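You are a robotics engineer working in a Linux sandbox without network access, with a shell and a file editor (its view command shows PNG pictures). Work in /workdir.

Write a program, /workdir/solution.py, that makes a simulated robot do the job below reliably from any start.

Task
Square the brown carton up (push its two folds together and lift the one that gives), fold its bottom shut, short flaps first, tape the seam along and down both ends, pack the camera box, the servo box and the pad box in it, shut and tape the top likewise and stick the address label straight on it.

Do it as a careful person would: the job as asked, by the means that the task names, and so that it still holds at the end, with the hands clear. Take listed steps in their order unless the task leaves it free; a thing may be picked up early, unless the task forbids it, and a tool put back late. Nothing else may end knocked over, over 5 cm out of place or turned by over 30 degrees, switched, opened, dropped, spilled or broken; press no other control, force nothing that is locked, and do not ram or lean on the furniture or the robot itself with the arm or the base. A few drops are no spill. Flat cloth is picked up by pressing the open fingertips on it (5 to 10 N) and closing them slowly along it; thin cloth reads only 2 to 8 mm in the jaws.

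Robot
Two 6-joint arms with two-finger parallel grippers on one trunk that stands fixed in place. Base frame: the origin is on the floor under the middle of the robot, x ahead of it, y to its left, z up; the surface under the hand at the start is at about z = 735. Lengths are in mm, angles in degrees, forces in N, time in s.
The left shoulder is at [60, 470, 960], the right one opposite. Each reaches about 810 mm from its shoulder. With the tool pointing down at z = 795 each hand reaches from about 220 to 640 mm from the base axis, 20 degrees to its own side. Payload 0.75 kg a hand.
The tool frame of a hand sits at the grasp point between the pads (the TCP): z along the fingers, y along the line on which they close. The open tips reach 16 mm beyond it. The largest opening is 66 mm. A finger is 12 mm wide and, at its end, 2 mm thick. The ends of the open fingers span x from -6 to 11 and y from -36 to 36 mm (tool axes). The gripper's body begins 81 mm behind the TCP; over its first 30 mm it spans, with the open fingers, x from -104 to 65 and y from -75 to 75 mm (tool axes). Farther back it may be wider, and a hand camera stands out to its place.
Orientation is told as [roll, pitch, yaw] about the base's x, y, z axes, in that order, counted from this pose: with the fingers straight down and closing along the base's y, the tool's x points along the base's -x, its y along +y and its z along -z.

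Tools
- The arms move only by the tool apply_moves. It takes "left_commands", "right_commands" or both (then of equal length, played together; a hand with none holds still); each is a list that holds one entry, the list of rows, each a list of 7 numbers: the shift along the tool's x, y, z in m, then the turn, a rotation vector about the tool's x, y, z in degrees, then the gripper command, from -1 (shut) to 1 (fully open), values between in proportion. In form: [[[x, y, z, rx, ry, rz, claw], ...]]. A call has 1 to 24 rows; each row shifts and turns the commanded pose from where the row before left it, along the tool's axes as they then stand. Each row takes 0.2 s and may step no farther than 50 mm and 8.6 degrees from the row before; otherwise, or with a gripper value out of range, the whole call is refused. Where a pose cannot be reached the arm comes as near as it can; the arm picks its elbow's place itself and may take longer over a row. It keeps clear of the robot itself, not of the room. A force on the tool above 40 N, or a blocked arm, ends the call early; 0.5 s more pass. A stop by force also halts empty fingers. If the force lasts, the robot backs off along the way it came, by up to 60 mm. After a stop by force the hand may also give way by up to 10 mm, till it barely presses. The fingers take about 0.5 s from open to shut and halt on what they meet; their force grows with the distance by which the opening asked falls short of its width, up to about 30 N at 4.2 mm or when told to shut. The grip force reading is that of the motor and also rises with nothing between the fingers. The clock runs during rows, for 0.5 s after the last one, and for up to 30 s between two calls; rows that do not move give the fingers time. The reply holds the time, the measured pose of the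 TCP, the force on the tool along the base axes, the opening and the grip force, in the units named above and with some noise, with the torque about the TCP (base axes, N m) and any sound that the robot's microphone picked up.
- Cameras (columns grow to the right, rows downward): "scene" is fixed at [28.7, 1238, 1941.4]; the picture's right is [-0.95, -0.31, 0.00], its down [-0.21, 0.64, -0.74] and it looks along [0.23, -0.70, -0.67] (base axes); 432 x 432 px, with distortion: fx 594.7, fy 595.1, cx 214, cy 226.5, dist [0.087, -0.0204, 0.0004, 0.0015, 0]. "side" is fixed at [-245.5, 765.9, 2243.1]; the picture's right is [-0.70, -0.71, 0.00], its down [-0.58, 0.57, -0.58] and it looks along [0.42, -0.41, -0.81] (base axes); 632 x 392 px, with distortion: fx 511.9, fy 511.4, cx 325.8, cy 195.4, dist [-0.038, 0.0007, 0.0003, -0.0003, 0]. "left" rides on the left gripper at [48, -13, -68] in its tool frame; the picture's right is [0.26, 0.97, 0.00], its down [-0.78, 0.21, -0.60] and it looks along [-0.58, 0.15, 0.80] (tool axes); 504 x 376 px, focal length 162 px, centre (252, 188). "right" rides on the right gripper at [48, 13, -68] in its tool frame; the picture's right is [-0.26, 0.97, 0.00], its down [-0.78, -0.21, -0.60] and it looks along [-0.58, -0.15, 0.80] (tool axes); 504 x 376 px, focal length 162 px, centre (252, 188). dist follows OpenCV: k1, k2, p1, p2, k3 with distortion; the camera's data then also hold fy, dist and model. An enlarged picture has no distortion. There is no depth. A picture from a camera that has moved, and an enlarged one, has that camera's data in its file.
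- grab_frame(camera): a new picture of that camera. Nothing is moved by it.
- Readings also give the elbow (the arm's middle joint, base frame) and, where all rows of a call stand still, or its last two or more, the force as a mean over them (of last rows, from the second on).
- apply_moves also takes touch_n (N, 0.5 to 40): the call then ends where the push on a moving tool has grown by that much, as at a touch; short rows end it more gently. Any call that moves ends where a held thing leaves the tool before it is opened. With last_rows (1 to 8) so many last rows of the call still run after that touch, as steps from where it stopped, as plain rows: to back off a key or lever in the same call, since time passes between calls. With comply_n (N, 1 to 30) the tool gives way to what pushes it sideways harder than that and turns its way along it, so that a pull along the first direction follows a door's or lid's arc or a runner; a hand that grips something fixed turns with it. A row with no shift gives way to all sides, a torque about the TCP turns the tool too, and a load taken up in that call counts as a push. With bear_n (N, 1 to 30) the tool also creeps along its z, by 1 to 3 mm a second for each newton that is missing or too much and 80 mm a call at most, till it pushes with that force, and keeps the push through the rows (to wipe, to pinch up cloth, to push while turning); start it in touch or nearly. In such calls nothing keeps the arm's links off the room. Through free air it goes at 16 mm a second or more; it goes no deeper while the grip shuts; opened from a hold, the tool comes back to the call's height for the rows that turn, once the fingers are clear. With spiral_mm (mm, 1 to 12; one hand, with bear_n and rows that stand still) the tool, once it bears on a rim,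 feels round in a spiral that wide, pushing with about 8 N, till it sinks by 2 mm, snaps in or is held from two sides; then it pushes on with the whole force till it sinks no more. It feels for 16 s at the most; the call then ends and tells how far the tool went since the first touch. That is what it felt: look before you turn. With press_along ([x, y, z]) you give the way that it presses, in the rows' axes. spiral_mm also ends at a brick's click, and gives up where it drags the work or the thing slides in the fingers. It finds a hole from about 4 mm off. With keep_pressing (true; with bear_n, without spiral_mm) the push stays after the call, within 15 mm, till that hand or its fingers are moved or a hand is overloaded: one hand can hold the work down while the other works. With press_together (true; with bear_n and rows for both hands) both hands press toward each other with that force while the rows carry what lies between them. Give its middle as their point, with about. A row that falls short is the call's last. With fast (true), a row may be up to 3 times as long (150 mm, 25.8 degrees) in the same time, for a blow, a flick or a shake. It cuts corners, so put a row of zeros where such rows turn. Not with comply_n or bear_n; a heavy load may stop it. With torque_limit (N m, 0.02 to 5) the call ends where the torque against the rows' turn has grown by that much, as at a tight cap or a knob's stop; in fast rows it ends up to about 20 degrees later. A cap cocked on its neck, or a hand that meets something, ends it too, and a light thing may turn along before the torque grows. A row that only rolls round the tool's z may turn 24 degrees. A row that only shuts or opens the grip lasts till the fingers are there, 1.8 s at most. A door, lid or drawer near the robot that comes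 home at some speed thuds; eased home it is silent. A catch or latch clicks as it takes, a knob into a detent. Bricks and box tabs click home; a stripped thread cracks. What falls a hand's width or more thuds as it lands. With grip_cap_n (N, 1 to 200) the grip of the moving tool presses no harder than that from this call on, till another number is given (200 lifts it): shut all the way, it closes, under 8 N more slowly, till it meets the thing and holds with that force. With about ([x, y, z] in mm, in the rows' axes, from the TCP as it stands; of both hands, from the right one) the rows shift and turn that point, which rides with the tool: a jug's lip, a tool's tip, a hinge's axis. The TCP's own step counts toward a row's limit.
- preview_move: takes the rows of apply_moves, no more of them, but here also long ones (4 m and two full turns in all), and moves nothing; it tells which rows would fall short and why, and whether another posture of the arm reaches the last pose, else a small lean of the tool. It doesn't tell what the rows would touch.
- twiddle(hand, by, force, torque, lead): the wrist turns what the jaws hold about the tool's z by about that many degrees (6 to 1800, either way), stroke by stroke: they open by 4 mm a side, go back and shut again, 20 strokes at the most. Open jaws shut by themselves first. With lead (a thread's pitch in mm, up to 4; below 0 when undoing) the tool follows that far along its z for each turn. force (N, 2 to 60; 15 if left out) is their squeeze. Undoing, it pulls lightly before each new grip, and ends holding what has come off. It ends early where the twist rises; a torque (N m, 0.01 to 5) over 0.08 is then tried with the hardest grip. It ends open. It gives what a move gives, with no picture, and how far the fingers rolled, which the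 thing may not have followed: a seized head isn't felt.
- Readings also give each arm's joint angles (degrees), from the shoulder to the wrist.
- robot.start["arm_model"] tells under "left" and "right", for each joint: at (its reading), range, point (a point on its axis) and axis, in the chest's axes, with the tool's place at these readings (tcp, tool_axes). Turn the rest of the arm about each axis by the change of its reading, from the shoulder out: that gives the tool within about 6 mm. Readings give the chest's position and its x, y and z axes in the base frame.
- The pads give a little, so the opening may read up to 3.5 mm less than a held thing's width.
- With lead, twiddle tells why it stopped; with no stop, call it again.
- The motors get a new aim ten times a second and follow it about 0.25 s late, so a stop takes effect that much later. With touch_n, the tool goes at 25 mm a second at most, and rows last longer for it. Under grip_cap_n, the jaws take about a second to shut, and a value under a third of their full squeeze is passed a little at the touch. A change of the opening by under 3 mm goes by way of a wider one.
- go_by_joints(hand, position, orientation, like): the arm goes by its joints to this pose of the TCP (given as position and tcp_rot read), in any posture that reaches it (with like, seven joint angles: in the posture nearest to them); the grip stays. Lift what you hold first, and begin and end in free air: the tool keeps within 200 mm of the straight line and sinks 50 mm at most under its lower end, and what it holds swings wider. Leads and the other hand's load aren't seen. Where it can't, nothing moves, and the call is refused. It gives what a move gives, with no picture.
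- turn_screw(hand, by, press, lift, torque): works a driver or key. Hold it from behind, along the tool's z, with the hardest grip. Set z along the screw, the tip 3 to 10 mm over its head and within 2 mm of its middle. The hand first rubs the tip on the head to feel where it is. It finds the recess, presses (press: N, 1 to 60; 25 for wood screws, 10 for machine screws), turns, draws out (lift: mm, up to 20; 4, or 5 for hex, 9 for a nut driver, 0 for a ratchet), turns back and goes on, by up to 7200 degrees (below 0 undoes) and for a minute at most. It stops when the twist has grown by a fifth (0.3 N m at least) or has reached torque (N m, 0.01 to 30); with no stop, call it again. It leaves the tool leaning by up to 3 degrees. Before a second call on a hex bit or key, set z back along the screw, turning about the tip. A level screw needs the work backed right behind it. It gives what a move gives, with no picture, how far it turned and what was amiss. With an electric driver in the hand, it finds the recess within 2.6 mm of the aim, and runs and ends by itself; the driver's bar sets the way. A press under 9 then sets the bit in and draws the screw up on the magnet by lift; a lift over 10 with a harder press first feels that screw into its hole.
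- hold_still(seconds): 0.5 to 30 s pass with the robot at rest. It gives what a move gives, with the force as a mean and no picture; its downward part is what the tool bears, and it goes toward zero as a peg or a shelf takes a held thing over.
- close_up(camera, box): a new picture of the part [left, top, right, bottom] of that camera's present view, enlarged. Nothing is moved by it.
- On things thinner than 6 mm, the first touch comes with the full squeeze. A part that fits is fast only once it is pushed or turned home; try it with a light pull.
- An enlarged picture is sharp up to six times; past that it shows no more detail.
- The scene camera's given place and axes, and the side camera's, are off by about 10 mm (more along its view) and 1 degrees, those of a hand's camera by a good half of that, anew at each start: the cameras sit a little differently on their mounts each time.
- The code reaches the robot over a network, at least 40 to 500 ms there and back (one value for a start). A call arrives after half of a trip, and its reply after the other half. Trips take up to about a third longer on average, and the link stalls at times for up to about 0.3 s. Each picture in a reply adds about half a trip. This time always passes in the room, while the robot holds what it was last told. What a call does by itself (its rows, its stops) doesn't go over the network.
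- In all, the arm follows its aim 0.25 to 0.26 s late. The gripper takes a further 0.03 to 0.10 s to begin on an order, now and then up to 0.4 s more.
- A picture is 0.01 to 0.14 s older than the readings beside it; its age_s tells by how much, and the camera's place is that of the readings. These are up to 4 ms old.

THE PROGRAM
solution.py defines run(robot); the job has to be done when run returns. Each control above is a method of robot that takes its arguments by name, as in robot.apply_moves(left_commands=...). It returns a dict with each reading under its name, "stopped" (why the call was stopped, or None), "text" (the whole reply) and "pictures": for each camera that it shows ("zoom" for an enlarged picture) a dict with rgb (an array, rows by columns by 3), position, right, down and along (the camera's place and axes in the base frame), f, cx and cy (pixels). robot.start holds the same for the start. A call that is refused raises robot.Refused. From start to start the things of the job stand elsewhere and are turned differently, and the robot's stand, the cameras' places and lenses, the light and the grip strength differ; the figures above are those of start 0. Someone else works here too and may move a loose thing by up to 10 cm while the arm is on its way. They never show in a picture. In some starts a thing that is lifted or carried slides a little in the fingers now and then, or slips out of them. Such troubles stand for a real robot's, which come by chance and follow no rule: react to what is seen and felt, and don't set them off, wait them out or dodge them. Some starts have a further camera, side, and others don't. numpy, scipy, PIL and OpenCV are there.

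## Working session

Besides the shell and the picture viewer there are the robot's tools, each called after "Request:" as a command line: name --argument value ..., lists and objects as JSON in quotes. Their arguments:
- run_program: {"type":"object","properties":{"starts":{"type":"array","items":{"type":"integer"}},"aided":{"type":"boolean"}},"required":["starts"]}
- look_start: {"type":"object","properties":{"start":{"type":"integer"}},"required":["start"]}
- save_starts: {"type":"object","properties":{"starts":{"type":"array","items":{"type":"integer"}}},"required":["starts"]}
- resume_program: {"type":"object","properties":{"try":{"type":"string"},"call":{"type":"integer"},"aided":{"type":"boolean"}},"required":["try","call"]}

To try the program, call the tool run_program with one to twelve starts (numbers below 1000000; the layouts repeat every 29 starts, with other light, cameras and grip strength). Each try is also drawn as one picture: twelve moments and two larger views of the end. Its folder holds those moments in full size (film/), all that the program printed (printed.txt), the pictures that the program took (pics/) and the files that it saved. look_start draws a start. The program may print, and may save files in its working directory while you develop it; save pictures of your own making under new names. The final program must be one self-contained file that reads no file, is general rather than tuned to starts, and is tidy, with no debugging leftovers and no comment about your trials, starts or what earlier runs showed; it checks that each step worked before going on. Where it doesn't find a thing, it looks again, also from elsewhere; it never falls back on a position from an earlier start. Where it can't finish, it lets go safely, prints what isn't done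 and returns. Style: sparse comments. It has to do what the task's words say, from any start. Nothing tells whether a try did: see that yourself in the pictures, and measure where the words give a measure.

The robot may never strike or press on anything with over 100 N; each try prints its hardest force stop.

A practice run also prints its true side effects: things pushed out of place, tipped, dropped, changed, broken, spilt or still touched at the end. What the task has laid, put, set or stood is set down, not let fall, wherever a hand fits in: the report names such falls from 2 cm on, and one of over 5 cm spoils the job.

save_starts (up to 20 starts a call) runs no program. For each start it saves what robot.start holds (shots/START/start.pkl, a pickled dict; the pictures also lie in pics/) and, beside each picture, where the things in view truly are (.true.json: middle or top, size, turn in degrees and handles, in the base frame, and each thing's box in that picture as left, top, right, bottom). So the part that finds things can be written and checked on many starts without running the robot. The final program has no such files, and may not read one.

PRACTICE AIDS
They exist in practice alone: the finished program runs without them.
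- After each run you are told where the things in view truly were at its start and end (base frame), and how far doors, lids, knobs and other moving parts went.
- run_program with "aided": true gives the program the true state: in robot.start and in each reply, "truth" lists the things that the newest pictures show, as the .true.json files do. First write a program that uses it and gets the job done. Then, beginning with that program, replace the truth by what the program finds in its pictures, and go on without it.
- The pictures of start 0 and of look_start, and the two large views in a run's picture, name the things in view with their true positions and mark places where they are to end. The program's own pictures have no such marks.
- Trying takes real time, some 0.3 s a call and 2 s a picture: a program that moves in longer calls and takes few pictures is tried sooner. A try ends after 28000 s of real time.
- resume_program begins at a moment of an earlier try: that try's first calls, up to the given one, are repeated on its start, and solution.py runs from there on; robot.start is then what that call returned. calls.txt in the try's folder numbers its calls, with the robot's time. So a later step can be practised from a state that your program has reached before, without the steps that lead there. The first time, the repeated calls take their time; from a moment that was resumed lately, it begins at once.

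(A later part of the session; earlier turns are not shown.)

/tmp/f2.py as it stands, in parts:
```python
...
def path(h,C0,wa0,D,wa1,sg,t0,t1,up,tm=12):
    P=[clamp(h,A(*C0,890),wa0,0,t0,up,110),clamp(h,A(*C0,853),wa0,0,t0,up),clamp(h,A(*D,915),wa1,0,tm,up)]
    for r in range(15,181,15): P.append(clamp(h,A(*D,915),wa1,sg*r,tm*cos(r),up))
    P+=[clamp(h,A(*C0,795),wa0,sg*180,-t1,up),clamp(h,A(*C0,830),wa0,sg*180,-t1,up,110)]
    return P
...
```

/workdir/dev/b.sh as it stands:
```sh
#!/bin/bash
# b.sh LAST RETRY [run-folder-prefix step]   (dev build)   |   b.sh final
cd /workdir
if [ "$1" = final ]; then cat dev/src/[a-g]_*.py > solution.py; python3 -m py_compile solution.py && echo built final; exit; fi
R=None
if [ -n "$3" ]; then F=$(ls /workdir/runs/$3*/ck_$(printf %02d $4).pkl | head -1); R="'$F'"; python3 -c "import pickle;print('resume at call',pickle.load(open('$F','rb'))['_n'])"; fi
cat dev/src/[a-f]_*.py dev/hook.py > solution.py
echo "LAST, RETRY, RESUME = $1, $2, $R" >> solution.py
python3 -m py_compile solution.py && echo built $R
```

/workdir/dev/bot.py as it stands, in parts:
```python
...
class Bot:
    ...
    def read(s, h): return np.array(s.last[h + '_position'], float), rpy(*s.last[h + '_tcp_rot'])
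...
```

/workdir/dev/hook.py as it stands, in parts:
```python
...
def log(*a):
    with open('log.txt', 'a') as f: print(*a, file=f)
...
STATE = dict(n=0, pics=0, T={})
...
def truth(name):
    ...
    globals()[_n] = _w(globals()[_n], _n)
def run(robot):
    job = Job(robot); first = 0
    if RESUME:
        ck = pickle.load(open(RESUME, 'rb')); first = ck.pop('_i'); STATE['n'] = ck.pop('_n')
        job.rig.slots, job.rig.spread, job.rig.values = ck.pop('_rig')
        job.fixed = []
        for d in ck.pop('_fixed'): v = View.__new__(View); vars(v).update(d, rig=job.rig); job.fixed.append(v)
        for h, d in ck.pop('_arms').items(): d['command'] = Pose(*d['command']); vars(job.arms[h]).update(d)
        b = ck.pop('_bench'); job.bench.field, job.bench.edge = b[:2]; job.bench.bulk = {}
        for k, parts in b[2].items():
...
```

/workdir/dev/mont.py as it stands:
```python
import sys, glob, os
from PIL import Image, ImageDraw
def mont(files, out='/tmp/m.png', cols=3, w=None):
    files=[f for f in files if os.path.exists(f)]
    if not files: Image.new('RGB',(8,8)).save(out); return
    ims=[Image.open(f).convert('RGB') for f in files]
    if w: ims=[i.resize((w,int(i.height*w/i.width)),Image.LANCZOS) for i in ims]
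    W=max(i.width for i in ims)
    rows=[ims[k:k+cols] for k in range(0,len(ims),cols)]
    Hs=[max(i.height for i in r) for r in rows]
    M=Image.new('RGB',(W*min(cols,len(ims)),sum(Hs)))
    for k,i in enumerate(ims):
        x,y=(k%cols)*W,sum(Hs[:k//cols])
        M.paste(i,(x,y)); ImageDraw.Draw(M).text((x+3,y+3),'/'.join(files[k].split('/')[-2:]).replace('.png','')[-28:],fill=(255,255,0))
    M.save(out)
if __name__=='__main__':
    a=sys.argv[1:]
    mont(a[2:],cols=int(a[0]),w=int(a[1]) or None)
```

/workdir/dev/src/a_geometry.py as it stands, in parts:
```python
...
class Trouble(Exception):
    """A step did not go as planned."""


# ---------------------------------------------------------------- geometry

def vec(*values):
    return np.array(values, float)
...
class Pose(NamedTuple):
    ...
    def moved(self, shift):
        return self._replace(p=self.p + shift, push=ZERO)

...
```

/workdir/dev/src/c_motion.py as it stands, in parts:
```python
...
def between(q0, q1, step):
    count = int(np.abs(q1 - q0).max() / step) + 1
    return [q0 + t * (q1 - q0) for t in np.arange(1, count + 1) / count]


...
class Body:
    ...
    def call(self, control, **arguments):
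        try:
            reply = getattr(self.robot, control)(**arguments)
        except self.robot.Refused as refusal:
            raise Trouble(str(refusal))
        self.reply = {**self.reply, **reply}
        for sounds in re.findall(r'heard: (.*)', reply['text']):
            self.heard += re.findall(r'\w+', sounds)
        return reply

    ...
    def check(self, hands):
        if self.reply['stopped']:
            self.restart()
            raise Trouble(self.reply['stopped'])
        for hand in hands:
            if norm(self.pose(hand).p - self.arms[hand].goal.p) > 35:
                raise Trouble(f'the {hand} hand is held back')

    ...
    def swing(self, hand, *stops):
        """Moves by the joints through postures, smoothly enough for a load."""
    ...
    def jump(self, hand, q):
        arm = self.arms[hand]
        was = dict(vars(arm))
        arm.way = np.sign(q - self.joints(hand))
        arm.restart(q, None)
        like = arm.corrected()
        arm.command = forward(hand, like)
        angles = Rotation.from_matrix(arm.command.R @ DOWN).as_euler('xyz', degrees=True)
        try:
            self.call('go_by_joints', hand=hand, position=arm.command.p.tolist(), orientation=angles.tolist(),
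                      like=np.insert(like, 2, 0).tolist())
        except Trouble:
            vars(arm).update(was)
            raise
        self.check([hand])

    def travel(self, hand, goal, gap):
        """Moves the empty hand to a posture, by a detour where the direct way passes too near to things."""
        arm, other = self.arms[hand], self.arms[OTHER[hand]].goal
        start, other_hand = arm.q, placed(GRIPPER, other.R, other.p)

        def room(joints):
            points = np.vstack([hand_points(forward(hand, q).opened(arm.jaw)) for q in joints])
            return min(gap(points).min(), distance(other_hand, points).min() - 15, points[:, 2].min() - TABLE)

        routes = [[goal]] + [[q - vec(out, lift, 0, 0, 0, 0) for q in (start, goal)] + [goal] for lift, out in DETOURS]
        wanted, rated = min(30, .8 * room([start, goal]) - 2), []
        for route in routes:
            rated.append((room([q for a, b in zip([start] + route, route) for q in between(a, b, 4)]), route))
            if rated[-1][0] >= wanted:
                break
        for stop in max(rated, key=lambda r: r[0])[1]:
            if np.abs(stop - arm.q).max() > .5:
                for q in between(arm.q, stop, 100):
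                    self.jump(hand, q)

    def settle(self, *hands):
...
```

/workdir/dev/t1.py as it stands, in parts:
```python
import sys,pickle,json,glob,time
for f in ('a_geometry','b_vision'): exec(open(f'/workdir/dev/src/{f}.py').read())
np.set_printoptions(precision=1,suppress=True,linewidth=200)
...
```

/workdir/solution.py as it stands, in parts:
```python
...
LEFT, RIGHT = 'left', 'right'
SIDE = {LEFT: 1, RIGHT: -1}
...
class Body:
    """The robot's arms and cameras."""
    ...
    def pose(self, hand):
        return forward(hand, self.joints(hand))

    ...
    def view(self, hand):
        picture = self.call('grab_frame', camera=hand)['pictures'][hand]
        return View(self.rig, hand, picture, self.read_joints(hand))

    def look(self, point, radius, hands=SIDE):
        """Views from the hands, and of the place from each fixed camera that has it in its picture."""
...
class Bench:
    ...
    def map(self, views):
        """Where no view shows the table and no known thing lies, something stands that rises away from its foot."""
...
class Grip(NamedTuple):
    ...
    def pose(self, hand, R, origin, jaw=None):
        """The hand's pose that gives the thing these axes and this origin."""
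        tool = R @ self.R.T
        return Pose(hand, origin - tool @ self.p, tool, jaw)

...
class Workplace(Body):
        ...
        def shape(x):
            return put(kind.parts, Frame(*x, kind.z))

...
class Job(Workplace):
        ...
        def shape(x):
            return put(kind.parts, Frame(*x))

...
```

Request:
resume_program --try "063_start0" --call 62

```text
start 0: the program ran to its end; ended at 71 s after 2 calls; force stops 0; side effects: none; picture: runs/064_start0/film.png
truly, at the start (base frame, mm): brown carton middle [361.0, 96.0, 737.0], turned -94.0 degrees; camera box middle [613.0, 236.0, 752.0], turned 89.0 degrees; brown carton inside top [317.0, 99.0, 813.0], turned -94.0 degrees; servo box middle [523.0, 282.0, 755.0], turned -104.0 degrees; pad box middle [439.0, 391.0, 751.0], turned 6.0 degrees; address label middle [498.0, -450.0, 810.0], turned -100.0 degrees; ball of twine middle [435.0, 520.0, 770.0], turned -90.0 degrees; brown carton back bottom flap middle [261.0, -47.0, 746.0], turned to 0.0 degrees (shut 90.0, open 0.0); brown carton back wall middle [350.0, -54.0, 746.0], turned to 178.0 degrees (shut 90.0, open 0.0); brown carton left wall middle [364.0, 131.0, 743.0], turned to 2.0 degrees (shut 90.0, open 0.0); brown carton left top flap middle [449.0, 124.0, 743.0], turned to 0.0 degrees (shut 90.0, open 0.0); brown carton back top flap middle [438.0, -61.0, 746.0], turned to 0.0 degrees (shut 90.0, open 0.0); brown carton front bottom flap middle [273.0, 103.0, 737.0], turned to 0.0 degrees (shut 90.0, open 0.0); brown carton left bottom flap middle [279.0, 137.0, 743.0], turned to 0.0 degrees (shut 90.0, open 0.0); brown carton front top flap middle [450.0, 89.0, 737.0], turned to 0.0 degrees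 (shut 90.0, open 0.0); red tape gun middle [433.0, -275.0, 764.0], turned -5.0 degrees
truly, at the end (base frame, mm): brown carton middle [361.0, 96.0, 737.0], turned -94.0 degrees; camera box middle [613.0, 236.0, 752.0], turned 89.0 degrees; brown carton inside top [317.0, 99.0, 813.0], turned -94.0 degrees; servo box middle [523.0, 282.0, 755.0], turned -104.0 degrees; pad box middle [439.0, 391.0, 751.0], turned 6.0 degrees; address label middle [498.0, -450.0, 810.0], turned -100.0 degrees; red tape gun middle [433.0, -275.0, 764.0], turned -5.0 degrees; ball of twine middle [435.0, 520.0, 770.0], turned -90.0 degrees; label feeder middle [531.0, -456.0, 772.0], turned -100.0 degrees; brown carton left wall middle [364.0, 131.0, 743.0], turned to 2.0 degrees (shut 90.0, open 0.0); brown carton left bottom flap middle [279.0, 137.0, 743.0], turned to 0.0 degrees (shut 90.0, open 0.0); brown carton left top flap middle [449.0, 124.0, 743.0], turned to 0.0 degrees (shut 90.0, open 0.0); brown carton right wall middle [347.0, -89.0, 739.0], turned to 2.0 degrees (shut 90.0, open 0.0); brown carton right top flap middle [432.0, -95.0, 739.0], turned to -0.0 degrees (shut 90.0, open 0.0); brown carton front bottom flap middle [273.0, 103.0, 737.0], turned to 0.0 degrees (shut 90.0, open 0.0); brown carton back wall middle [350.0, -54.0, 746.0], turned to 178.0 degrees (shut 90.0, open 0.0)
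truly, parts that move: brown carton back bottom flap turns from 90 (shut) to 0 (open) degrees: 0 at the start, 0 to 0 on the way, 0 at the end; brown carton back wall turns from 90 (shut) to 0 (open) degrees: 178 at the start, 178 to 178 on the way, 178 at the end; brown carton left wall turns from 90 (shut) to 0 (open) degrees: 2 at the start, 2 to 2 on the way, 2 at the end; brown carton left top flap turns from 90 (shut) to 0 (open) degrees: 0 at the start, 0 to 0 on the way, 0 at the end; brown carton back top flap turns from 90 (shut) to 0 (open) degrees: 0 at the start, 0 to 0 on the way, 0 at the end; brown carton front bottom flap turns from 90 (shut) to 0 (open) degrees: 0 at the start, 0 to 0 on the way, 0 at the end; brown carton left bottom flap turns from 90 (shut) to 0 (open) degrees: 0 at the start, 0 to 0 on the way, 0 at the end; brown carton front top flap turns from 90 (shut) to 0 (open) degrees: 0 at the start, 0 to 0 on the way, 0 at the end
[8.3, 14.0, 0.0, 45.2, -156.7, -91.9, 63.5] [29.8, -17.7, 0.0, 117.5, -7.8, 67.7, 31.8] [337.0, 340.3, 1019.8]
ok [ 29.7 -17.4 117.2  -8.   67.3  31.9] [29.5, -15.8, 0.0, 117.0, -8.1, 67.1, 32.0] 70.4
ok [ 29.7 -17.4 117.2  -8.   67.3  31.9] [29.5, -15.9, 0.0, 117.1, -8.1, 67.2, 32.0] 71.3
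```

```bash
cd /workdir; cat runs/064*/printed.txt
```

```text
[8.3, 14.0, 0.0, 45.2, -156.7, -91.9, 63.5] [29.8, -17.7, 0.0, 117.5, -7.8, 67.7, 31.8] [337.0, 340.3, 1019.8]
ok [ 29.7 -17.4 117.2  -8.   67.3  31.9] [29.5, -15.8, 0.0, 117.0, -8.1, 67.1, 32.0] 70.4
ok [ 29.7 -17.4 117.2  -8.   67.3  31.9] [29.5, -15.9, 0.0, 117.1, -8.1, 67.2, 32.0] 71.3
```

```bash
cd /workdir; python3 - <<'E'
import re
def sub(f,a,b):
    s=open(f).read(); assert s.count(a)==1,(f,a,s.count(a)); open(f,'w').write(s.replace(a,b))
sub('dev/src/a_geometry.py','''    """A step did not go as planned."""
''','''    """A step did not go as planned."""


class Refusal(Trouble):
    """The robot turned a call down, and nothing moved."""
''')
sub('dev/src/c_motion.py','raise Trouble(str(refusal))','raise Refusal(str(refusal))')
sub('dev/src/c_motion.py','''        except Trouble:
            vars(arm).update(was)
            raise
        self.check([hand])
''','''        except Refusal:
            vars(arm).update(was)
            return False
        self.check([hand])
        return True
''')
sub('dev/src/c_motion.py','''            if np.abs(stop - arm.q).max() > .5:
                for q in between(arm.q, stop, 100):
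                    self.jump(hand, q)
''','''            there = np.abs(stop - arm.q).max() < .5
            for stride in 100, 360, 40:
                there = there or all(self.jump(hand, q) for q in between(arm.q, stop, stride))
            if not there:
                self.swing(hand, stop)
''')
E
cat > dev/sub.py <<'E'
def sub(f,a,b,n=1):
    import glob
    f=glob.glob('/workdir/dev/src/'+f+'_*.py')[0] if len(f)==1 else f
    s=open(f).read(); assert s.count(a)==n,(f,a,s.count(a)); open(f,'w').write(s.replace(a,b))
E
cat > dev/L <<'E'
#!/bin/bash
# L run [from-step] [-a]: log without moves
for f in /workdir/runs/$1*/log.txt; do echo "## $f" | sed 's,/workdir/runs/,,'
awk -v s="${2:-0}" -v e="${3:-99}" '/^===== [0-9]/{on=($2>=s && $2<=e)} on' $f | if [ "$4" = a ]; then cat; else grep -v '^     fit' | awk '!/^  \./ || /STOP|REACH/'; fi | cut -c1-${W:-230}
done
E
chmod +x dev/L; dev/b.sh 20 0
```

```text
built None
```

Request:
run_program --starts '[0]' --aided true

```text
start 0: the program ran to its end; ended at 207 s after 153 calls; force stops 0; side effects: none; picture: runs/065_start0/film.png
truly, at the start (base frame, mm): brown carton middle [361.0, 96.0, 737.0], turned -94.0 degrees; camera box middle [613.0, 236.0, 752.0], turned 89.0 degrees; brown carton inside top [317.0, 99.0, 813.0], turned -94.0 degrees; servo box middle [523.0, 282.0, 755.0], turned -104.0 degrees; pad box middle [439.0, 391.0, 751.0], turned 6.0 degrees; address label middle [498.0, -450.0, 810.0], turned -100.0 degrees; ball of twine middle [435.0, 520.0, 770.0], turned -90.0 degrees; brown carton back bottom flap middle [261.0, -47.0, 746.0], turned to 0.0 degrees (shut 90.0, open 0.0); brown carton back wall middle [350.0, -54.0, 746.0], turned to 178.0 degrees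 (shut 90.0, open 0.0); brown carton left wall middle [364.0, 131.0, 743.0], turned to 2.0 degrees (shut 90.0, open 0.0); brown carton left top flap middle [449.0, 124.0, 743.0], turned to 0.0 degrees (shut 90.0, open 0.0); brown carton back top flap middle [438.0, -61.0, 746.0], turned to 0.0 degrees (shut 90.0, open 0.0); brown carton front bottom flap middle [273.0, 103.0, 737.0], turned to 0.0 degrees (shut 90.0, open 0.0); brown carton left bottom flap middle [279.0, 137.0, 743.0], turned to 0.0 degrees (shut 90.0, open 0.0); brown carton front top flap middle [450.0, 89.0, 737.0], turned to 0.0 degrees (shut 90.0, open 0.0); red tape gun middle [433.0, -275.0, 764.0], turned -5.0 degrees
truly, at the end (base frame, mm): brown carton middle [369.0, 125.0, 737.0], turned -98.0 degrees; camera box middle [603.0, 317.0, 752.0], turned 96.0 degrees; brown carton inside top [325.0, 131.0, 813.0], turned -98.0 degrees; servo box middle [523.0, 282.0, 755.0], turned -104.0 degrees; pad box middle [439.0, 391.0, 751.0], turned 6.0 degrees; address label middle [498.0, -450.0, 810.0], turned -100.0 degrees; brown carton right wall middle [345.0, -58.0, 739.0], turned to 2.0 degrees (shut 90.0, open 0.0); brown carton left wall middle [374.0, 160.0, 743.0], turned to 2.0 degrees (shut 90.0, open 0.0); brown carton back wall middle [350.0, -23.0, 746.0], turned to 178.0 degrees (shut 90.0, open 0.0); brown carton right bottom flap middle [261.0, -47.0, 739.0], turned to 0.0 degrees (shut 90.0, open 0.0); brown carton left top flap middle [458.0, 149.0, 743.0], turned to 0.0 degrees (shut 90.0, open 0.0); brown carton left bottom flap middle [290.0, 171.0, 743.0], turned to 0.0 degrees (shut 90.0, open 0.0); brown carton back top flap middle [438.0, -35.0, 746.0], turned to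 0.0 degrees (shut 90.0, open 0.0); brown carton back bottom flap middle [261.0, -11.0, 746.0], turned to 0.0 degrees (shut 90.0, open 0.0); red tape gun middle [433.0, -275.0, 764.0], turned -5.0 degrees; brown carton front top flap middle [457.0, 114.0, 737.0], turned to 0.1 degrees (shut 90.0, open 0.0)
truly, parts that move: brown carton back bottom flap turns from 90 (shut) to 0 (open) degrees: 0 at the start, 0 to 0 on the way, 0 at the end; brown carton back wall turns from 90 (shut) to 0 (open) degrees: 178 at the start, 178 to 178 on the way, 178 at the end; brown carton left wall turns from 90 (shut) to 0 (open) degrees: 2 at the start, 2 to 2 on the way, 2 at the end; brown carton left top flap turns from 90 (shut) to 0 (open) degrees: 0 at the start, 0 to 0 on the way, 0 at the end; brown carton back top flap turns from 90 (shut) to 0 (open) degrees: 0 at the start, 0 to 0 on the way, 0 at the end; brown carton front bottom flap turns from 90 (shut) to 0 (open) degrees: 0 at the start, 0 to 0.1 on the way, 0.1 at the end; brown carton left bottom flap turns from 90 (shut) to 0 (open) degrees: 0 at the start, 0 to 0 on the way, 0 at the end; brown carton front top flap turns from 90 (shut) to 0 (open) degrees: 0 at the start, 0 to 0.1 on the way, 0.1 at the end
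```

```bash
cd /workdir; dev/L 065
```

```text
## 065_start0/log.txt
===== 0 survey the bench, call 0, 0s, cpu 1
   REFUSED go_by_joints it found no way there; nothing moved
   calibrated (363 98 -94.2) TRUE [361.0, 96.0, 737.0] -94.0 tilt 0 lW=2
   find tape gun (435 -273 -5.0) TRUE [433.0, -275.0, 764.0] -5.0 tilt 0
   find label (496 -444 -9.3) TRUE [498.0, -450.0, 810.0] -100.0 tilt 0
   find camera box (614 240 88.6) TRUE [613.0, 236.0, 752.0] 89.0 tilt 0
   find servo box (526 286 77.8) TRUE [523.0, 282.0, 755.0] -104.0 tilt 0
   find pad box (441 395 7.1) TRUE [439.0, 391.0, 751.0] 6.0 tilt 0
   plan (380 0 -34.0) (435 -273 -5.0) edge 225.0
===== 1 make room for the carton, call 80, 79s, cpu 15
===== 2 lay the carton ready, call 80, 79s, cpu 15
   plan_flat  (370 135 -98.0)
   plan_box pad box (441 395 7.1)
   plan_box servo box (526 286 77.8)
   plan_box camera box (605 325 88.6)
   find camera box (613 241 88.8) TRUE [613.0, 236.0, 752.0] 89.0 tilt 0
   find camera box (604 322 96.2) TRUE [603.0, 317.0, 752.0] 96.0 tilt 0
   plan_box camera box (604 322 96.2)
   find carton (363 97 -94.3) TRUE [361.0, 96.0, 737.0] -94.0 tilt 0 lW=2
   find carton (369 133 -97.0) TRUE [369.0, 131.0, 737.0] -97.0 tilt 0 lW=2
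   plan_flat  (369 133 -97.0)
   plan_box pad box (441 395 7.1)
   plan_box camera box (604 322 96.2)
   plan_box servo box (526 286 77.8)
===== 3 square the carton, call 119, 144s, cpu 24
   find carton (368 133 -96.9) TRUE [369.0, 131.0, 737.0] -97.0 tilt 0 lW=2
   lying (371 128 -97.5) 2.7 TRUE [369.0, 125.0, 737.0] -98.0 tilt 0 lW=2
   find carton (369 128 -97.1) TRUE [369.0, 125.0, 737.0] -98.0 tilt 0 lW=2
   TROUBLE the carton has been moved ['square:1380', 'lift_fold:1363']
===== FAILED square the carton
```

```bash
cd /workdir; dev/L 065 2 3 a | tail -62
```

```text
  . 90 111s a  l [606 318 856] e[2.2 0.4 3.4] r0.4 F[ 1  0 -3] o66.0   
     fit [603.5 322.2  96.2] [95 75 48]
   find camera box (604 322 96.2) TRUE [603.0, 317.0, 752.0] 96.0 tilt 0
   plan_box camera box (604 322 96.2)
  . 94 114s a  l [606 318 856] e[3.1 0.6 6.5] r0.5 F[ 2 -1 -3] o0.2   
  . 95 116s g  l [367 158 830] e[ 0.9 -0.2  0.1] r0.3 F[ 4 -3 -2] o0.2   
  . 96 117s a  r [ 340 -340 1020] e[-2.  -0.3  0.8] r0.8 F[ 0  0 -1] o0.0   
  . 97 119s g  r [349 -92 830] e[-0.5 -0.1 -0.1] r0.1 F[-2 -4  1] o0.0   
     fit [362.7  98.4 -94.2] [40 46 38]
     fit [363.2  98.1 -94.3] [46 34 33]
  . 104 124s g  l [ 340  340 1020] e[0.4 0.7 0.1] r0.2 F[ 3 -2  1] o0.2   
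  . 105 126s a  l [ 340  340 1020] e[-0.8  2.5 -0.4] r0.5 F[ 3 -2  0] o66.2   
     fit [363.2  96.9 -94.3] [85 30 41]
   find carton (363 97 -94.3) TRUE [361.0, 96.0, 737.0] -94.0 tilt 0 lW=2
  . 109 131s a  l [367 158 772] e[ 1.7 -0.1  0.5] r0.3 F[-2  2  1] o0.2 r [349 -92 772] e[-1.9  1.  -0.1] r0.7 F[0 2 1] o0.0   
  . 110 133s a  l [367 158 759] e[ 2.5 -1.5  1.6] r0.6 F[-2  4 12] o0.2 r [349 -92 759] e[-1.5  1.2  3.8] r0.6 F[-4 -4 24] o0.0   
  . 111 134s a  l [378 195 759] e[ 0.8 -5.2  3.5] r1.1 F[ 2 -5  5] o0.2 r [343 -53 759] e[ 5.2 -3.5  3.2] r0.3 F[ -3 -12  16] o0.0   
  . 112 137s a  l [378 195 840] e[ 0.8  0.2 -0.2] r0.2 F[ 0  0 -2] o0.2 r [343 -53 840] e[-1.7  1.1  1. ] r0.7 F[ 0 -1 -3] o0.0   
  . 113 138s g  l [ 330  320 1040] e[-0.3  0.3  0.1] r0.4 F[ 4 -1  0] o0.2   
  . 114 140s a  l [ 330  320 1040] e[-1.7  0.2 -0.1] r0.4 F[ 4  0 -2] o65.9   
  . 115 142s g  r [ 330 -320 1040] e[-0.2 -0.   1. ] r0.4 F[4 1 0] o0.0   
  . 116 144s a  r [ 330 -320 1040] e[-1.  -0.3  0.6] r0.4 F[ 3 -1  1] o66.0   
     fit [369.2 132.5 -97. ] [63 53 65]
   find carton (369 133 -97.0) TRUE [369.0, 131.0, 737.0] -97.0 tilt 0 lW=2
   plan_flat  (369 133 -97.0)
   plan_box pad box (441 395 7.1)
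   plan_box camera box (604 322 96.2)
   plan_box servo box (526 286 77.8)
===== 3 square the carton, call 119, 144s, cpu 24
  . 120 150s a  l [ 330  320 1040] e[-2.3  0.1  0.8] r0.6 F[ 2  0 -1] o0.1   
  . 121 151s g  l [388 266 802] e[1.  0.2 0.6] r0.3 F[-3  2  1] o0.1   
  . 122 153s a  r [ 330 -320 1040] e[-2.1 -0.3  0.4] r0.3 F[ 2  1 -1] o0.1   
  . 123 155s g  r [ 334 -156  805] e[-0.  -0.   0.6] r0.3 F[-2 -4  2] o0.1   
     fit [368.4 133.3 -96.9] [73 44 66]
   find carton (368 133 -96.9) TRUE [369.0, 131.0, 737.0] -97.0 tilt 0 lW=2
  . 127 158s a  l [388 266 760] e[ 0.9 -1.2  0.7] r0.3 F[-2  0  2] o0.1 r [ 334 -156  763] e[ 0.5  1.5 -2.4] r0.3 F[-2 -3  4] o0.1   
  . 128 159s a  l [388 266 760] e[-0.4 -0.1 -2.1] r0.2 F[2 0 2] o0.1 r [ 334 -156  763] e[ 1.3 -0.6 -2.6] r0.2 F[ 3  3 -2] o0.1   
  . 129 160s a  l [388 266 760] e[-3.3  0.6 -2.3] r0.7 F[ 0  1 -2] o0.1 r [ 334 -156  763] e[-1.4 -1.8 -2.3] r0.8 F[ 2  2 -4] o0.1   
  . 130 161s a  l [388 266 760] e[-1.3  0.3 -1. ] r0.4 F[-1  0 -2] o0.1 r [ 334 -156  763] e[-0.7  0.3  0.3] r0.2 F[ 3  2 -2] o0.1   
  . 131 165s a  l [385 243 752] e[ 5.2 -0.3  3.3] r0.7 F[-3  2  2] o0.1 r [ 338 -120  795] e[-1.4 -0.6  2.2] r0.3 F[-2 -1 -3] o0.1   
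  . 132 168s a  l [387 252 780] e[ 0.2 -0.8  0.3] r0.4 F[ 1 -1  2] o0.1 r [353   1 891] e[-0.1 -0.3 -1.1] r0.5 F[-2 -4  2] o0.1   
  . 133 170s a  l [402 381 925] e[ 1.   0.3 -1.3] r0.2 F[ 0  0 -2] o0.1   
  . 134 173s a  r [366 106 844] e[-0.6  1.  -0. ] r0.1 F[-3 -4  2] o0.1   
  . 136 187s a  r [347 -50 927] e[-0.  -1.5  0.2] r0.3 F[ 3  4 -1] o0.1   
  . 137 188s g  l [ 330  320 1040] e[-0.6 -0.3  0.3] r0.3 F[4 0 2] o0.1   
  . 138 190s a  l [ 330  320 1040] e[-1.6 -1.3  0.7] r0.6 F[4 0 0] o66.2   
  . 139 192s g  r [ 330 -320 1040] e[ 0.2 -0.   0.7] r0.1 F[5 0 0] o0.1   
  . 140 194s a  r [ 330 -320 1040] e[-1.3 -0.6  0.5] r0.5 F[ 2  0 -1] o65.7   
     fit [372.5 123.7 -97.3  93.3] [47  0 45 23]
     fit [372.  126.5 -97.4  56.4] [54  0 25 38]
     fit [370.9 128.1 -97.5   2.7] [95 81 54 74]
     fit [370.9 128.1 -97.5   2.7] [95 81 59 74]
   lying (371 128 -97.5) 2.7 TRUE [369.0, 125.0, 737.0] -98.0 tilt 0 lW=2
  . 145 198s a  r [ 330 -320 1040] e[-2.1 -1.   0.4] r0.5 F[3 0 1] o0.1   
  . 146 200s g  r [ 336 -154  802] e[ 0.7 -1.  -0.1] r0.2 F[-2 -2  2] o0.1   
  . 147 202s a  l [ 330  320 1040] e[-3.3 -1.4  0.4] r0.6 F[2 1 0] o0.0   
  . 148 204s g  l [380 293 932] e[0.4 0.2 0.7] r0.3 F[-4  1  0] o0.0   
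  . 149 206s g  l [389 268 805] e[0.8 0.1 1. ] r0.1 F[-3  2  1] o0.0   
     fit [369.2 128.1 -97.1] [28 42 64]
   find carton (369 128 -97.1) TRUE [369.0, 125.0, 737.0] -98.0 tilt 0 lW=2
   TROUBLE the carton has been moved ['square:1380', 'lift_fold:1363']
===== FAILED square the carton
```

```bash
cd /workdir; grep -n "def square" -A62 dev/job.py
```

```text
15:    def square(s):
16-        c, yaw = A(361, 96, TABLE), -94.4
17-        e = az(yaw); f = np.cross(EZ, e); F0 = c - 110 * e; K = c + 110 * e
18-        RL = aim(e * sin(43) - EZ * cos(43), x=-f); RR = aim(-e * sin(30) - EZ * cos(30), x=e)
19-        left = lambda P: (P - RL @ A(0, 2, 16), RL, 0)
20-        right = lambda P: (P - RR @ A(-6, 0, 16), RR, 0)
21-        arc = lambda th, r=138: K + 3.5 * EZ + r * (cos(th) * e + sin(th) * EZ)
22-        s.jump(R_, *right(arc(2, 170) + 40 * EZ)[:2]); s.jump(L, *left(F0 - 15 * e + 40 * EZ)[:2])
23-        s.go({R_: right(arc(2, 170)), L: left(F0 - 15 * e + EZ)}, speed=40)
24-        s.go({R_: right(arc(2)), L: left(F0 + 6 * e + EZ)}, speed=25)
25-        s.go(*[{R_: right(arc(t))} for t in (6, 10, 15, 20)], speed=30)
26-        s.go(*[{R_: right(arc(t) + 3 * (sin(t) * e - cos(t) * EZ)), L: left(F0 + EZ)} for t in range(25, 91, 5)], speed=80)
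27-        s.go({L: left(F0 - 70 * e + 20 * EZ)}, {L: left(F0 - 130 * e + 200 * EZ)})
28-        s.go(*[{R_: right(arc(t))} for t in (*range(95, 140, 5), 137)], speed=80)
29-        s.last = s.r.hold_still(seconds=8)
30-        s.locate('sq0', c + 80 * EZ)
31-        s.go(*[{R_: right(arc(t))} for t in range(130, 84, -5)], {R_: right(arc(75, 200))}, speed=60)
32-        s.locate('sq1', c + 80 * EZ)
33-    def clamp(s, C, e, half, roll, tilt, gap):
34-        out = {}
35-        for h in SIDE:
36-            i = e * SIDE[h]
37-            R = rv(e * roll) @ aim(i * cos(tilt) - EZ * sin(tilt), x=EZ)
38-            out[h] = (C - i * (half + gap) - R @ A(6, 0, 16), R, 66)
39-        return out
40-    def tumble(s):
41-        c, yaw = s.locate('t0', A(400, 50, 800))
42-        e = az(yaw); C = A(c[0], c[1], TABLE + 75) + 3 * e
43-        k = lambda P, roll, gap, e=e: s.clamp(P, e, 110, roll, 35, gap)
44-        for h in SIDE: s.jump(h, *k(C + 50 * EZ, 30, 50)[h][:2])
45-        s.go(k(C, 30, 25), k(C, 30, 8))
46-        s.go(k(C, 30, -7), speed=30)
47-        s.locate('t1', C)
48-        D = A(410, 30, TABLE + 170)
49-        s.go(k(C + 60 * EZ, 30, -7), *[k(D, r, -7) for r in (20, 0, -20, -40, -60)], speed=100)
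50-        s.locate('t2', D)
51-        D[2] = TABLE + 126
52-        s.go(k(D, -60, -7), speed=50)
53-        s.locate('t3', D)
54-        s.go(k(D, -60, 15), speed=40); s.go(k(D + 80 * EZ, -30, 100))
55-        s.locate('t4', D)
56-    def flaptest(s):
57-        C = A(417.5, 27.5, 908); e = az(-96); w = np.cross(EZ, e)
58-        def tip(h, th, r):
59-            i = e * SIDE[h]; R = aim(i * sin(25) - EZ * cos(25), x=EZ)
60-            P = C - 111.5 * i + r * (i * sin(th) + EZ * cos(th)) + 2 * (EZ * sin(th) - i * cos(th))
61-            return P - R @ A(0, 0, 16), R, 0
62-        both = lambda a, b, r=45: {L: tip(L, a, r), R_: tip(R_, b, r)}
63-        s.go(both(-50, -50, 70))
64-        s.go(*[both(t * 88, t * 120) for t in np.linspace(0, 1, 8)], speed=80)
65-        s.locate('f0', C)
66-        s.go(both(60, 80), both(0, 30, 70), speed=100); s.locate('f1', C)
67-        s.go(both(50, 60), both(70, 90), both(88, 120), speed=80); s.last = s.r.hold_still(seconds=5); s.locate('f2', C)
68-        s.go(both(60, 80), both(0, 30, 70), speed=100); s.locate('f3', C)
69-        s.go(both(50, 60), both(70, 90), both(88, 120), speed=80); s.last = s.r.hold_still(seconds=20); s.locate('f4', C)
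70-        s.go(both(60, 80), both(0, 30, 70), speed=100); s.locate('f5', C)
71-        s.last = s.r.hold_still(seconds=20); s.locate('f6', C)
72-    def frame(s, name):
73-        c, yaw = s.locate(name, getattr(s, 'C', A(420, 20, 0)) * A(1, 1, 0) + 880 * EZ, 260)
74-        s.e = az(yaw); s.w = np.cross(EZ, s.e); s.yaw = yaw
75-        th = s.T['left wall']['now']
76-        s.C = A(c[0], c[1], 0) + 76.75 * (s.w * sin(th) + s.e * cos(th))
77-    def turn(s, to=(425, -10), yaw=-32):
```

```bash
cd /workdir; grep -l "sq0" runs/*/log.txt | tail -3; f=$(grep -l "sq0" runs/*/log.txt | tail -1); grep -B12 -m1 "sq0" $f | cut -c1-260
```

```text
runs/026_start0/log.txt
runs/027_start0/log.txt
===== square call 0
3 jump r [ 338.5 -196.2  795.3] err [0.7 0.4 0.4] [ 0.1 -0.2  0.1] F [ 3.9  2.3 -1.9] op 66.1  
6 jump l [371.3 230.1 788.1] err [-0.5  0.6 -0.3] [-0.1  0.1 -0.2] F [ 1.9 -0.4  0.6] op 65.9  
7 move r [ 338.5 -196.2  755.3] err [ 0.6 -1.2  0. ] [-0.1 -0.2  0.1] F [-2.8 -1.8  2.1] op 0.0  
7 move l [371.3 230.1 749.1] err [1.9 0.4 0.8] [-0.2 -0.2  0.2] F [-2.2  2.   2.9] op 0.1  
10 move r [ 341.  -164.3  754.2] err [ 3.7 -8.5 -2.4] [-0.8  0.1 -0.9] F [ -5.5 -16.9   7.4] op 0.0  
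10 move l [369.7 209.1 749.1] err [ 5.4  7.8 -0.6] [ 0.6 -0.4  1. ] F [-1.6 14.8  7.2] op 0.1  
12 move r [ 341.6 -156.1  796.6] err [ 2.8 -9.6 -4.2] [-0.8  0.5 -0.3] F [ -2.  -15.7  -1.2] op 0.0  
16 move r [351.3 -29.8 887.4] err [ 4.8  1.3 12.6] [ 1.2 -0.7 -0.5] F [-3.1 -6.2  8.6] op 0.0  
16 move l [370.2 215.1 749.1] err [ 2.4  6.8 -0.5] [-0.  -0.2  0.6] F [4.8 4.4 0.2] op 0.1  
19 move l [380.1 344.7 948.1] err [-0.3 -0.2  1.6] [-0.1 -0.   0.1] F [ 0.4 -0.5 -2.7] op 0.1  
21 move r [359.3  73.8 843.5] err [ 0.1 -0.2  0.4] [ 0.1  0.2 -0.1] F [-4.6 -6.6  1.7] op 0.0  
   truth sq0 ([362.0, 108.0, 737.0], -94.0, 0) {'rw': 133.4, 'rB': -0.0, 'rT': -0.0, 'bw': 46.6, 'fB': 0.1, 'fT': 0.1, 'bB': 0.0, 'bT': 0.0, 'lw': 133.4, 'lT': -0.0}
```

```bash
cd /workdir; python3 - <<'E'
import sys; sys.path.insert(0,'dev')
from sub import sub
sub('dev/hook.py','def run(robot):\n','''import os
def slow(n, cams=(), point=None, radius=200):
    """split moves into n-row calls, with pictures"""
    send = Body.send
    def g(self, tracks):
        for i in range(0, max(map(len, tracks.values())), n):
            send(self, {h: t[i:i + n] for h, t in tracks.items()})
            ims = []
            for c in cams:
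                if c in SIDE: ims.append(self.view(c).rgb)
            if any(c not in SIDE for c in cams): ims += [v.rgb for v in self.look(point if point is not None else self.pose(list(tracks)[-1]).p, radius, ()) if v.camera in cams]
            if ims:
                Image.fromarray(np.hstack([cv2.resize(np.clip(im, 0, 255).astype('u1'), (int(im.shape[1] * 376 / im.shape[0]), 376)) for im in ims])).save('s%04d.jpg' % STATE['n'], quality=85)
                log('      ', truth('carton'))
    Body.send = g
    return lambda: setattr(Body, 'send', send)
def run(robot):
''')
E
cat >> dev/b.sh <<'E'
if [ -f dev/extra.py ]; then cat dev/extra.py >> solution.py; fi
E
cat > dev/extra.py <<'E'
_go = Body.go
def go(self, *legs, speed=150):
    if speed == 28:
        undo = slow(3, (LEFT, RIGHT)); _go(self, *legs, speed=speed); raise Trouble('enough')
    _go(self, *legs, speed=speed)
Body.go = go
E
dev/b.sh 3 0 065 3
```

```text
resume at call 119
built '/workdir/runs/065_start0/ck_03.pkl'
```

Request:
resume_program --try "065_start0" --call 119 --aided true

```text
start 0: the program ran to its end; ended at 166 s after 29 calls; force stops 0; side effects: carton is still touched; carton left is still touched; picture: runs/066_start0/film.png
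truly, at the start (base frame, mm): brown carton middle [361.0, 96.0, 737.0], turned -94.0 degrees; camera box middle [613.0, 236.0, 752.0], turned 89.0 degrees; brown carton inside top [317.0, 99.0, 813.0], turned -94.0 degrees; servo box middle [523.0, 282.0, 755.0], turned -104.0 degrees; pad box middle [439.0, 391.0, 751.0], turned 6.0 degrees; address label middle [498.0, -450.0, 810.0], turned -100.0 degrees; ball of twine middle [435.0, 520.0, 770.0], turned -90.0 degrees; brown carton back bottom flap middle [261.0, -47.0, 746.0], turned to 0.0 degrees (shut 90.0, open 0.0); brown carton back wall middle [350.0, -54.0, 746.0], turned to 178.0 degrees (shut 90.0, open 0.0); brown carton left wall middle [364.0, 131.0, 743.0], turned to 2.0 degrees (shut 90.0, open 0.0); brown carton left top flap middle [449.0, 124.0, 743.0], turned to 0.0 degrees (shut 90.0, open 0.0); brown carton back top flap middle [438.0, -61.0, 746.0], turned to 0.0 degrees (shut 90.0, open 0.0); brown carton front bottom flap middle [273.0, 103.0, 737.0], turned to 0.0 degrees (shut 90.0, open 0.0); brown carton left bottom flap middle [279.0, 137.0, 743.0], turned to 0.0 degrees (shut 90.0, open 0.0); brown carton front top flap middle [450.0, 89.0, 737.0], turned to 0.0 degrees (shut 90.0, open 0.0); red tape gun middle [433.0, -275.0, 764.0], turned -5.0 degrees
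truly, at the end (base frame, mm): brown carton middle [369.0, 124.0, 737.0], turned -97.0 degrees; camera box middle [603.0, 317.0, 752.0], turned 96.0 degrees; brown carton inside top [325.0, 130.0, 814.0], turned -97.0 degrees; servo box middle [523.0, 282.0, 755.0], turned -104.0 degrees; pad box middle [439.0, 391.0, 751.0], turned 6.0 degrees; address label middle [498.0, -450.0, 810.0], turned -100.0 degrees; brown carton left wall middle [373.0, 159.0, 743.0], turned to 2.0 degrees (shut 90.0, open 0.0); brown carton right wall middle [345.0, -59.0, 739.0], turned to 2.0 degrees (shut 90.0, open 0.0); brown carton back wall middle [349.0, -24.0, 746.0], turned to 178.0 degrees (shut 90.0, open 0.0); brown carton left top flap middle [458.0, 148.0, 743.0], turned to 0.0 degrees (shut 90.0, open 0.0); brown carton right bottom flap middle [261.0, -48.0, 739.0], turned to 0.0 degrees (shut 90.0, open 0.0); brown carton left bottom flap middle [289.0, 170.0, 743.0], turned to 0.0 degrees (shut 90.0, open 0.0); brown carton right top flap middle [429.0, -70.0, 739.0], turned to 0.0 degrees (shut 90.0, open 0.0); brown carton back bottom flap middle [261.0, -13.0, 746.0], turned to 0.0 degrees (shut 90.0, open 0.0); brown carton back top flap middle [437.0, -36.0, 746.0], turned to 0.0 degrees (shut 90.0, open 0.0); brown carton front top flap middle [457.0, 113.0, 737.0], turned to 0.1 degrees (shut 90.0, open 0.0)
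truly, parts that move: brown carton back bottom flap turns from 90 (shut) to 0 (open) degrees: 0 at the start, 0 to 0 on the way, 0 at the end; brown carton back wall turns from 90 (shut) to 0 (open) degrees: 178 at the start, 178 to 178 on the way, 178 at the end; brown carton left wall turns from 90 (shut) to 0 (open) degrees: 2 at the start, 2 to 2 on the way, 2 at the end; brown carton left top flap turns from 90 (shut) to 0 (open) degrees: 0 at the start, 0 to 0 on the way, 0 at the end; brown carton back top flap turns from 90 (shut) to 0 (open) degrees: 0 at the start, 0 to 0 on the way, 0 at the end; brown carton front bottom flap turns from 90 (shut) to 0 (open) degrees: 0 at the start, 0 to 0.1 on the way, 0.1 at the end; brown carton left bottom flap turns from 90 (shut) to 0 (open) degrees: 0 at the start, 0 to 0 on the way, 0 at the end; brown carton front top flap turns from 90 (shut) to 0 (open) degrees: 0 at the start, 0 to 0.1 on the way, 0.1 at the end
```

```bash
cd /workdir; dev/L 066 0 99 a | tail -22; python3 dev/mont.py 2 900 runs/066*/s0*.jpg
```

```text
  . 122 148s a  r [ 330 -320 1040] e[-1.8 -0.3  0.6] r0.3 F[3 0 0] o0.1   
  . 123 150s g  r [ 334 -156  805] e[0.4 0.2 0.7] r0.3 F[-3 -3  2] o0.1   
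     fit [368.1 133.7 -97. ] [76 40 66]
   find carton (368 134 -97.0) TRUE [368.0, 131.0, 737.0] -98.0 tilt 0 lW=2
  . 127 152s a  l [388 266 760] e[ 1.6 -2.   0.4] r0.4 F[-1  1  2] o0.0 r [ 334 -156  763] e[ 0.5  1.5 -2.2] r0.3 F[-2 -2  2] o0.1   
  . 128 153s a  l [388 266 760] e[ 0.6  0.1 -0.9] r0.1 F[ 3 -1 -1] o0.0 r [ 334 -156  763] e[ 0.2 -0.3 -3.5] r0.3 F[ 3  3 -3] o0.1   
  . 129 154s a  r [ 334 -156  763] e[-1.2 -1.  -2. ] r0.6 F[ 3  2 -3] o0.1   
  . 130 155s a  r [ 334 -156  763] e[0.  0.4 0.6] r0.2 F[ 4  4 -3] o0.1   
  . 131 156s a  l [388 262 752] e[-0.1  0.4 -1. ] r0.2 F[-3  2  2] o0.0 r [ 334 -151  755] e[0.4 0.2 5.4] r0.6 F[-2 -2  2] o0.1   
       TRUE [368.0, 131.0, 737.0] -98.0 tilt 0 lW=2
  . 134 158s a  l [386 250 752] e[1.1 0.3 0.2] r0.3 F[-3  2  2] o0.0 r [ 336 -136  755] e[0.6 0.9 6.2] r0.7 F[-2 -2  1] o0.1   
       TRUE [368.0, 131.0, 737.0] -98.0 tilt 0 lW=2
  . 137 160s a  l [385 243 752] e[ 3.8  5.6 -0.7] r0.7 F[-3  9  4] o0.0 r [ 337 -126  759] e[ 1.3 -3.7  2.8] r0.4 F[ 0 -7  0] o0.1   
       TRUE [370.0, 129.0, 737.0] -98.0 tilt 0 lW=2
  . 140 162s a  l [385 243 752] e[ 1.9  0.9 -0.5] r0.4 F[-3  1  2] o0.0 r [ 337 -125  774] e[0.3 0.1 3.5] r0.5 F[-1 -1 -2] o0.1   
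       TRUE [369.0, 125.0, 737.0] -97.0 tilt 0 lW=2
  . 143 164s a  l [385 243 752] e[ 2.3  0.6 -0.4] r0.4 F[-2  2  2] o0.0 r [ 338 -122  787] e[-0.1 -0.1  3.6] r0.5 F[-1 -1 -3] o0.1   
       TRUE [369.0, 125.0, 737.0] -97.0 tilt 0 lW=2
  . 146 166s a  l [385 243 752] e[ 2.6  0.2 -0.6] r0.4 F[-2  2  2] o0.0 r [ 338 -120  795] e[-0.9 -0.1  3.1] r0.2 F[-1 -1 -2] o0.1   
       TRUE [369.0, 125.0, 737.0] -97.0 tilt 0 lW=2
   TROUBLE enough ['square:1378', 'lift_fold:1366', 'go:1835']
===== FAILED square the carton
```

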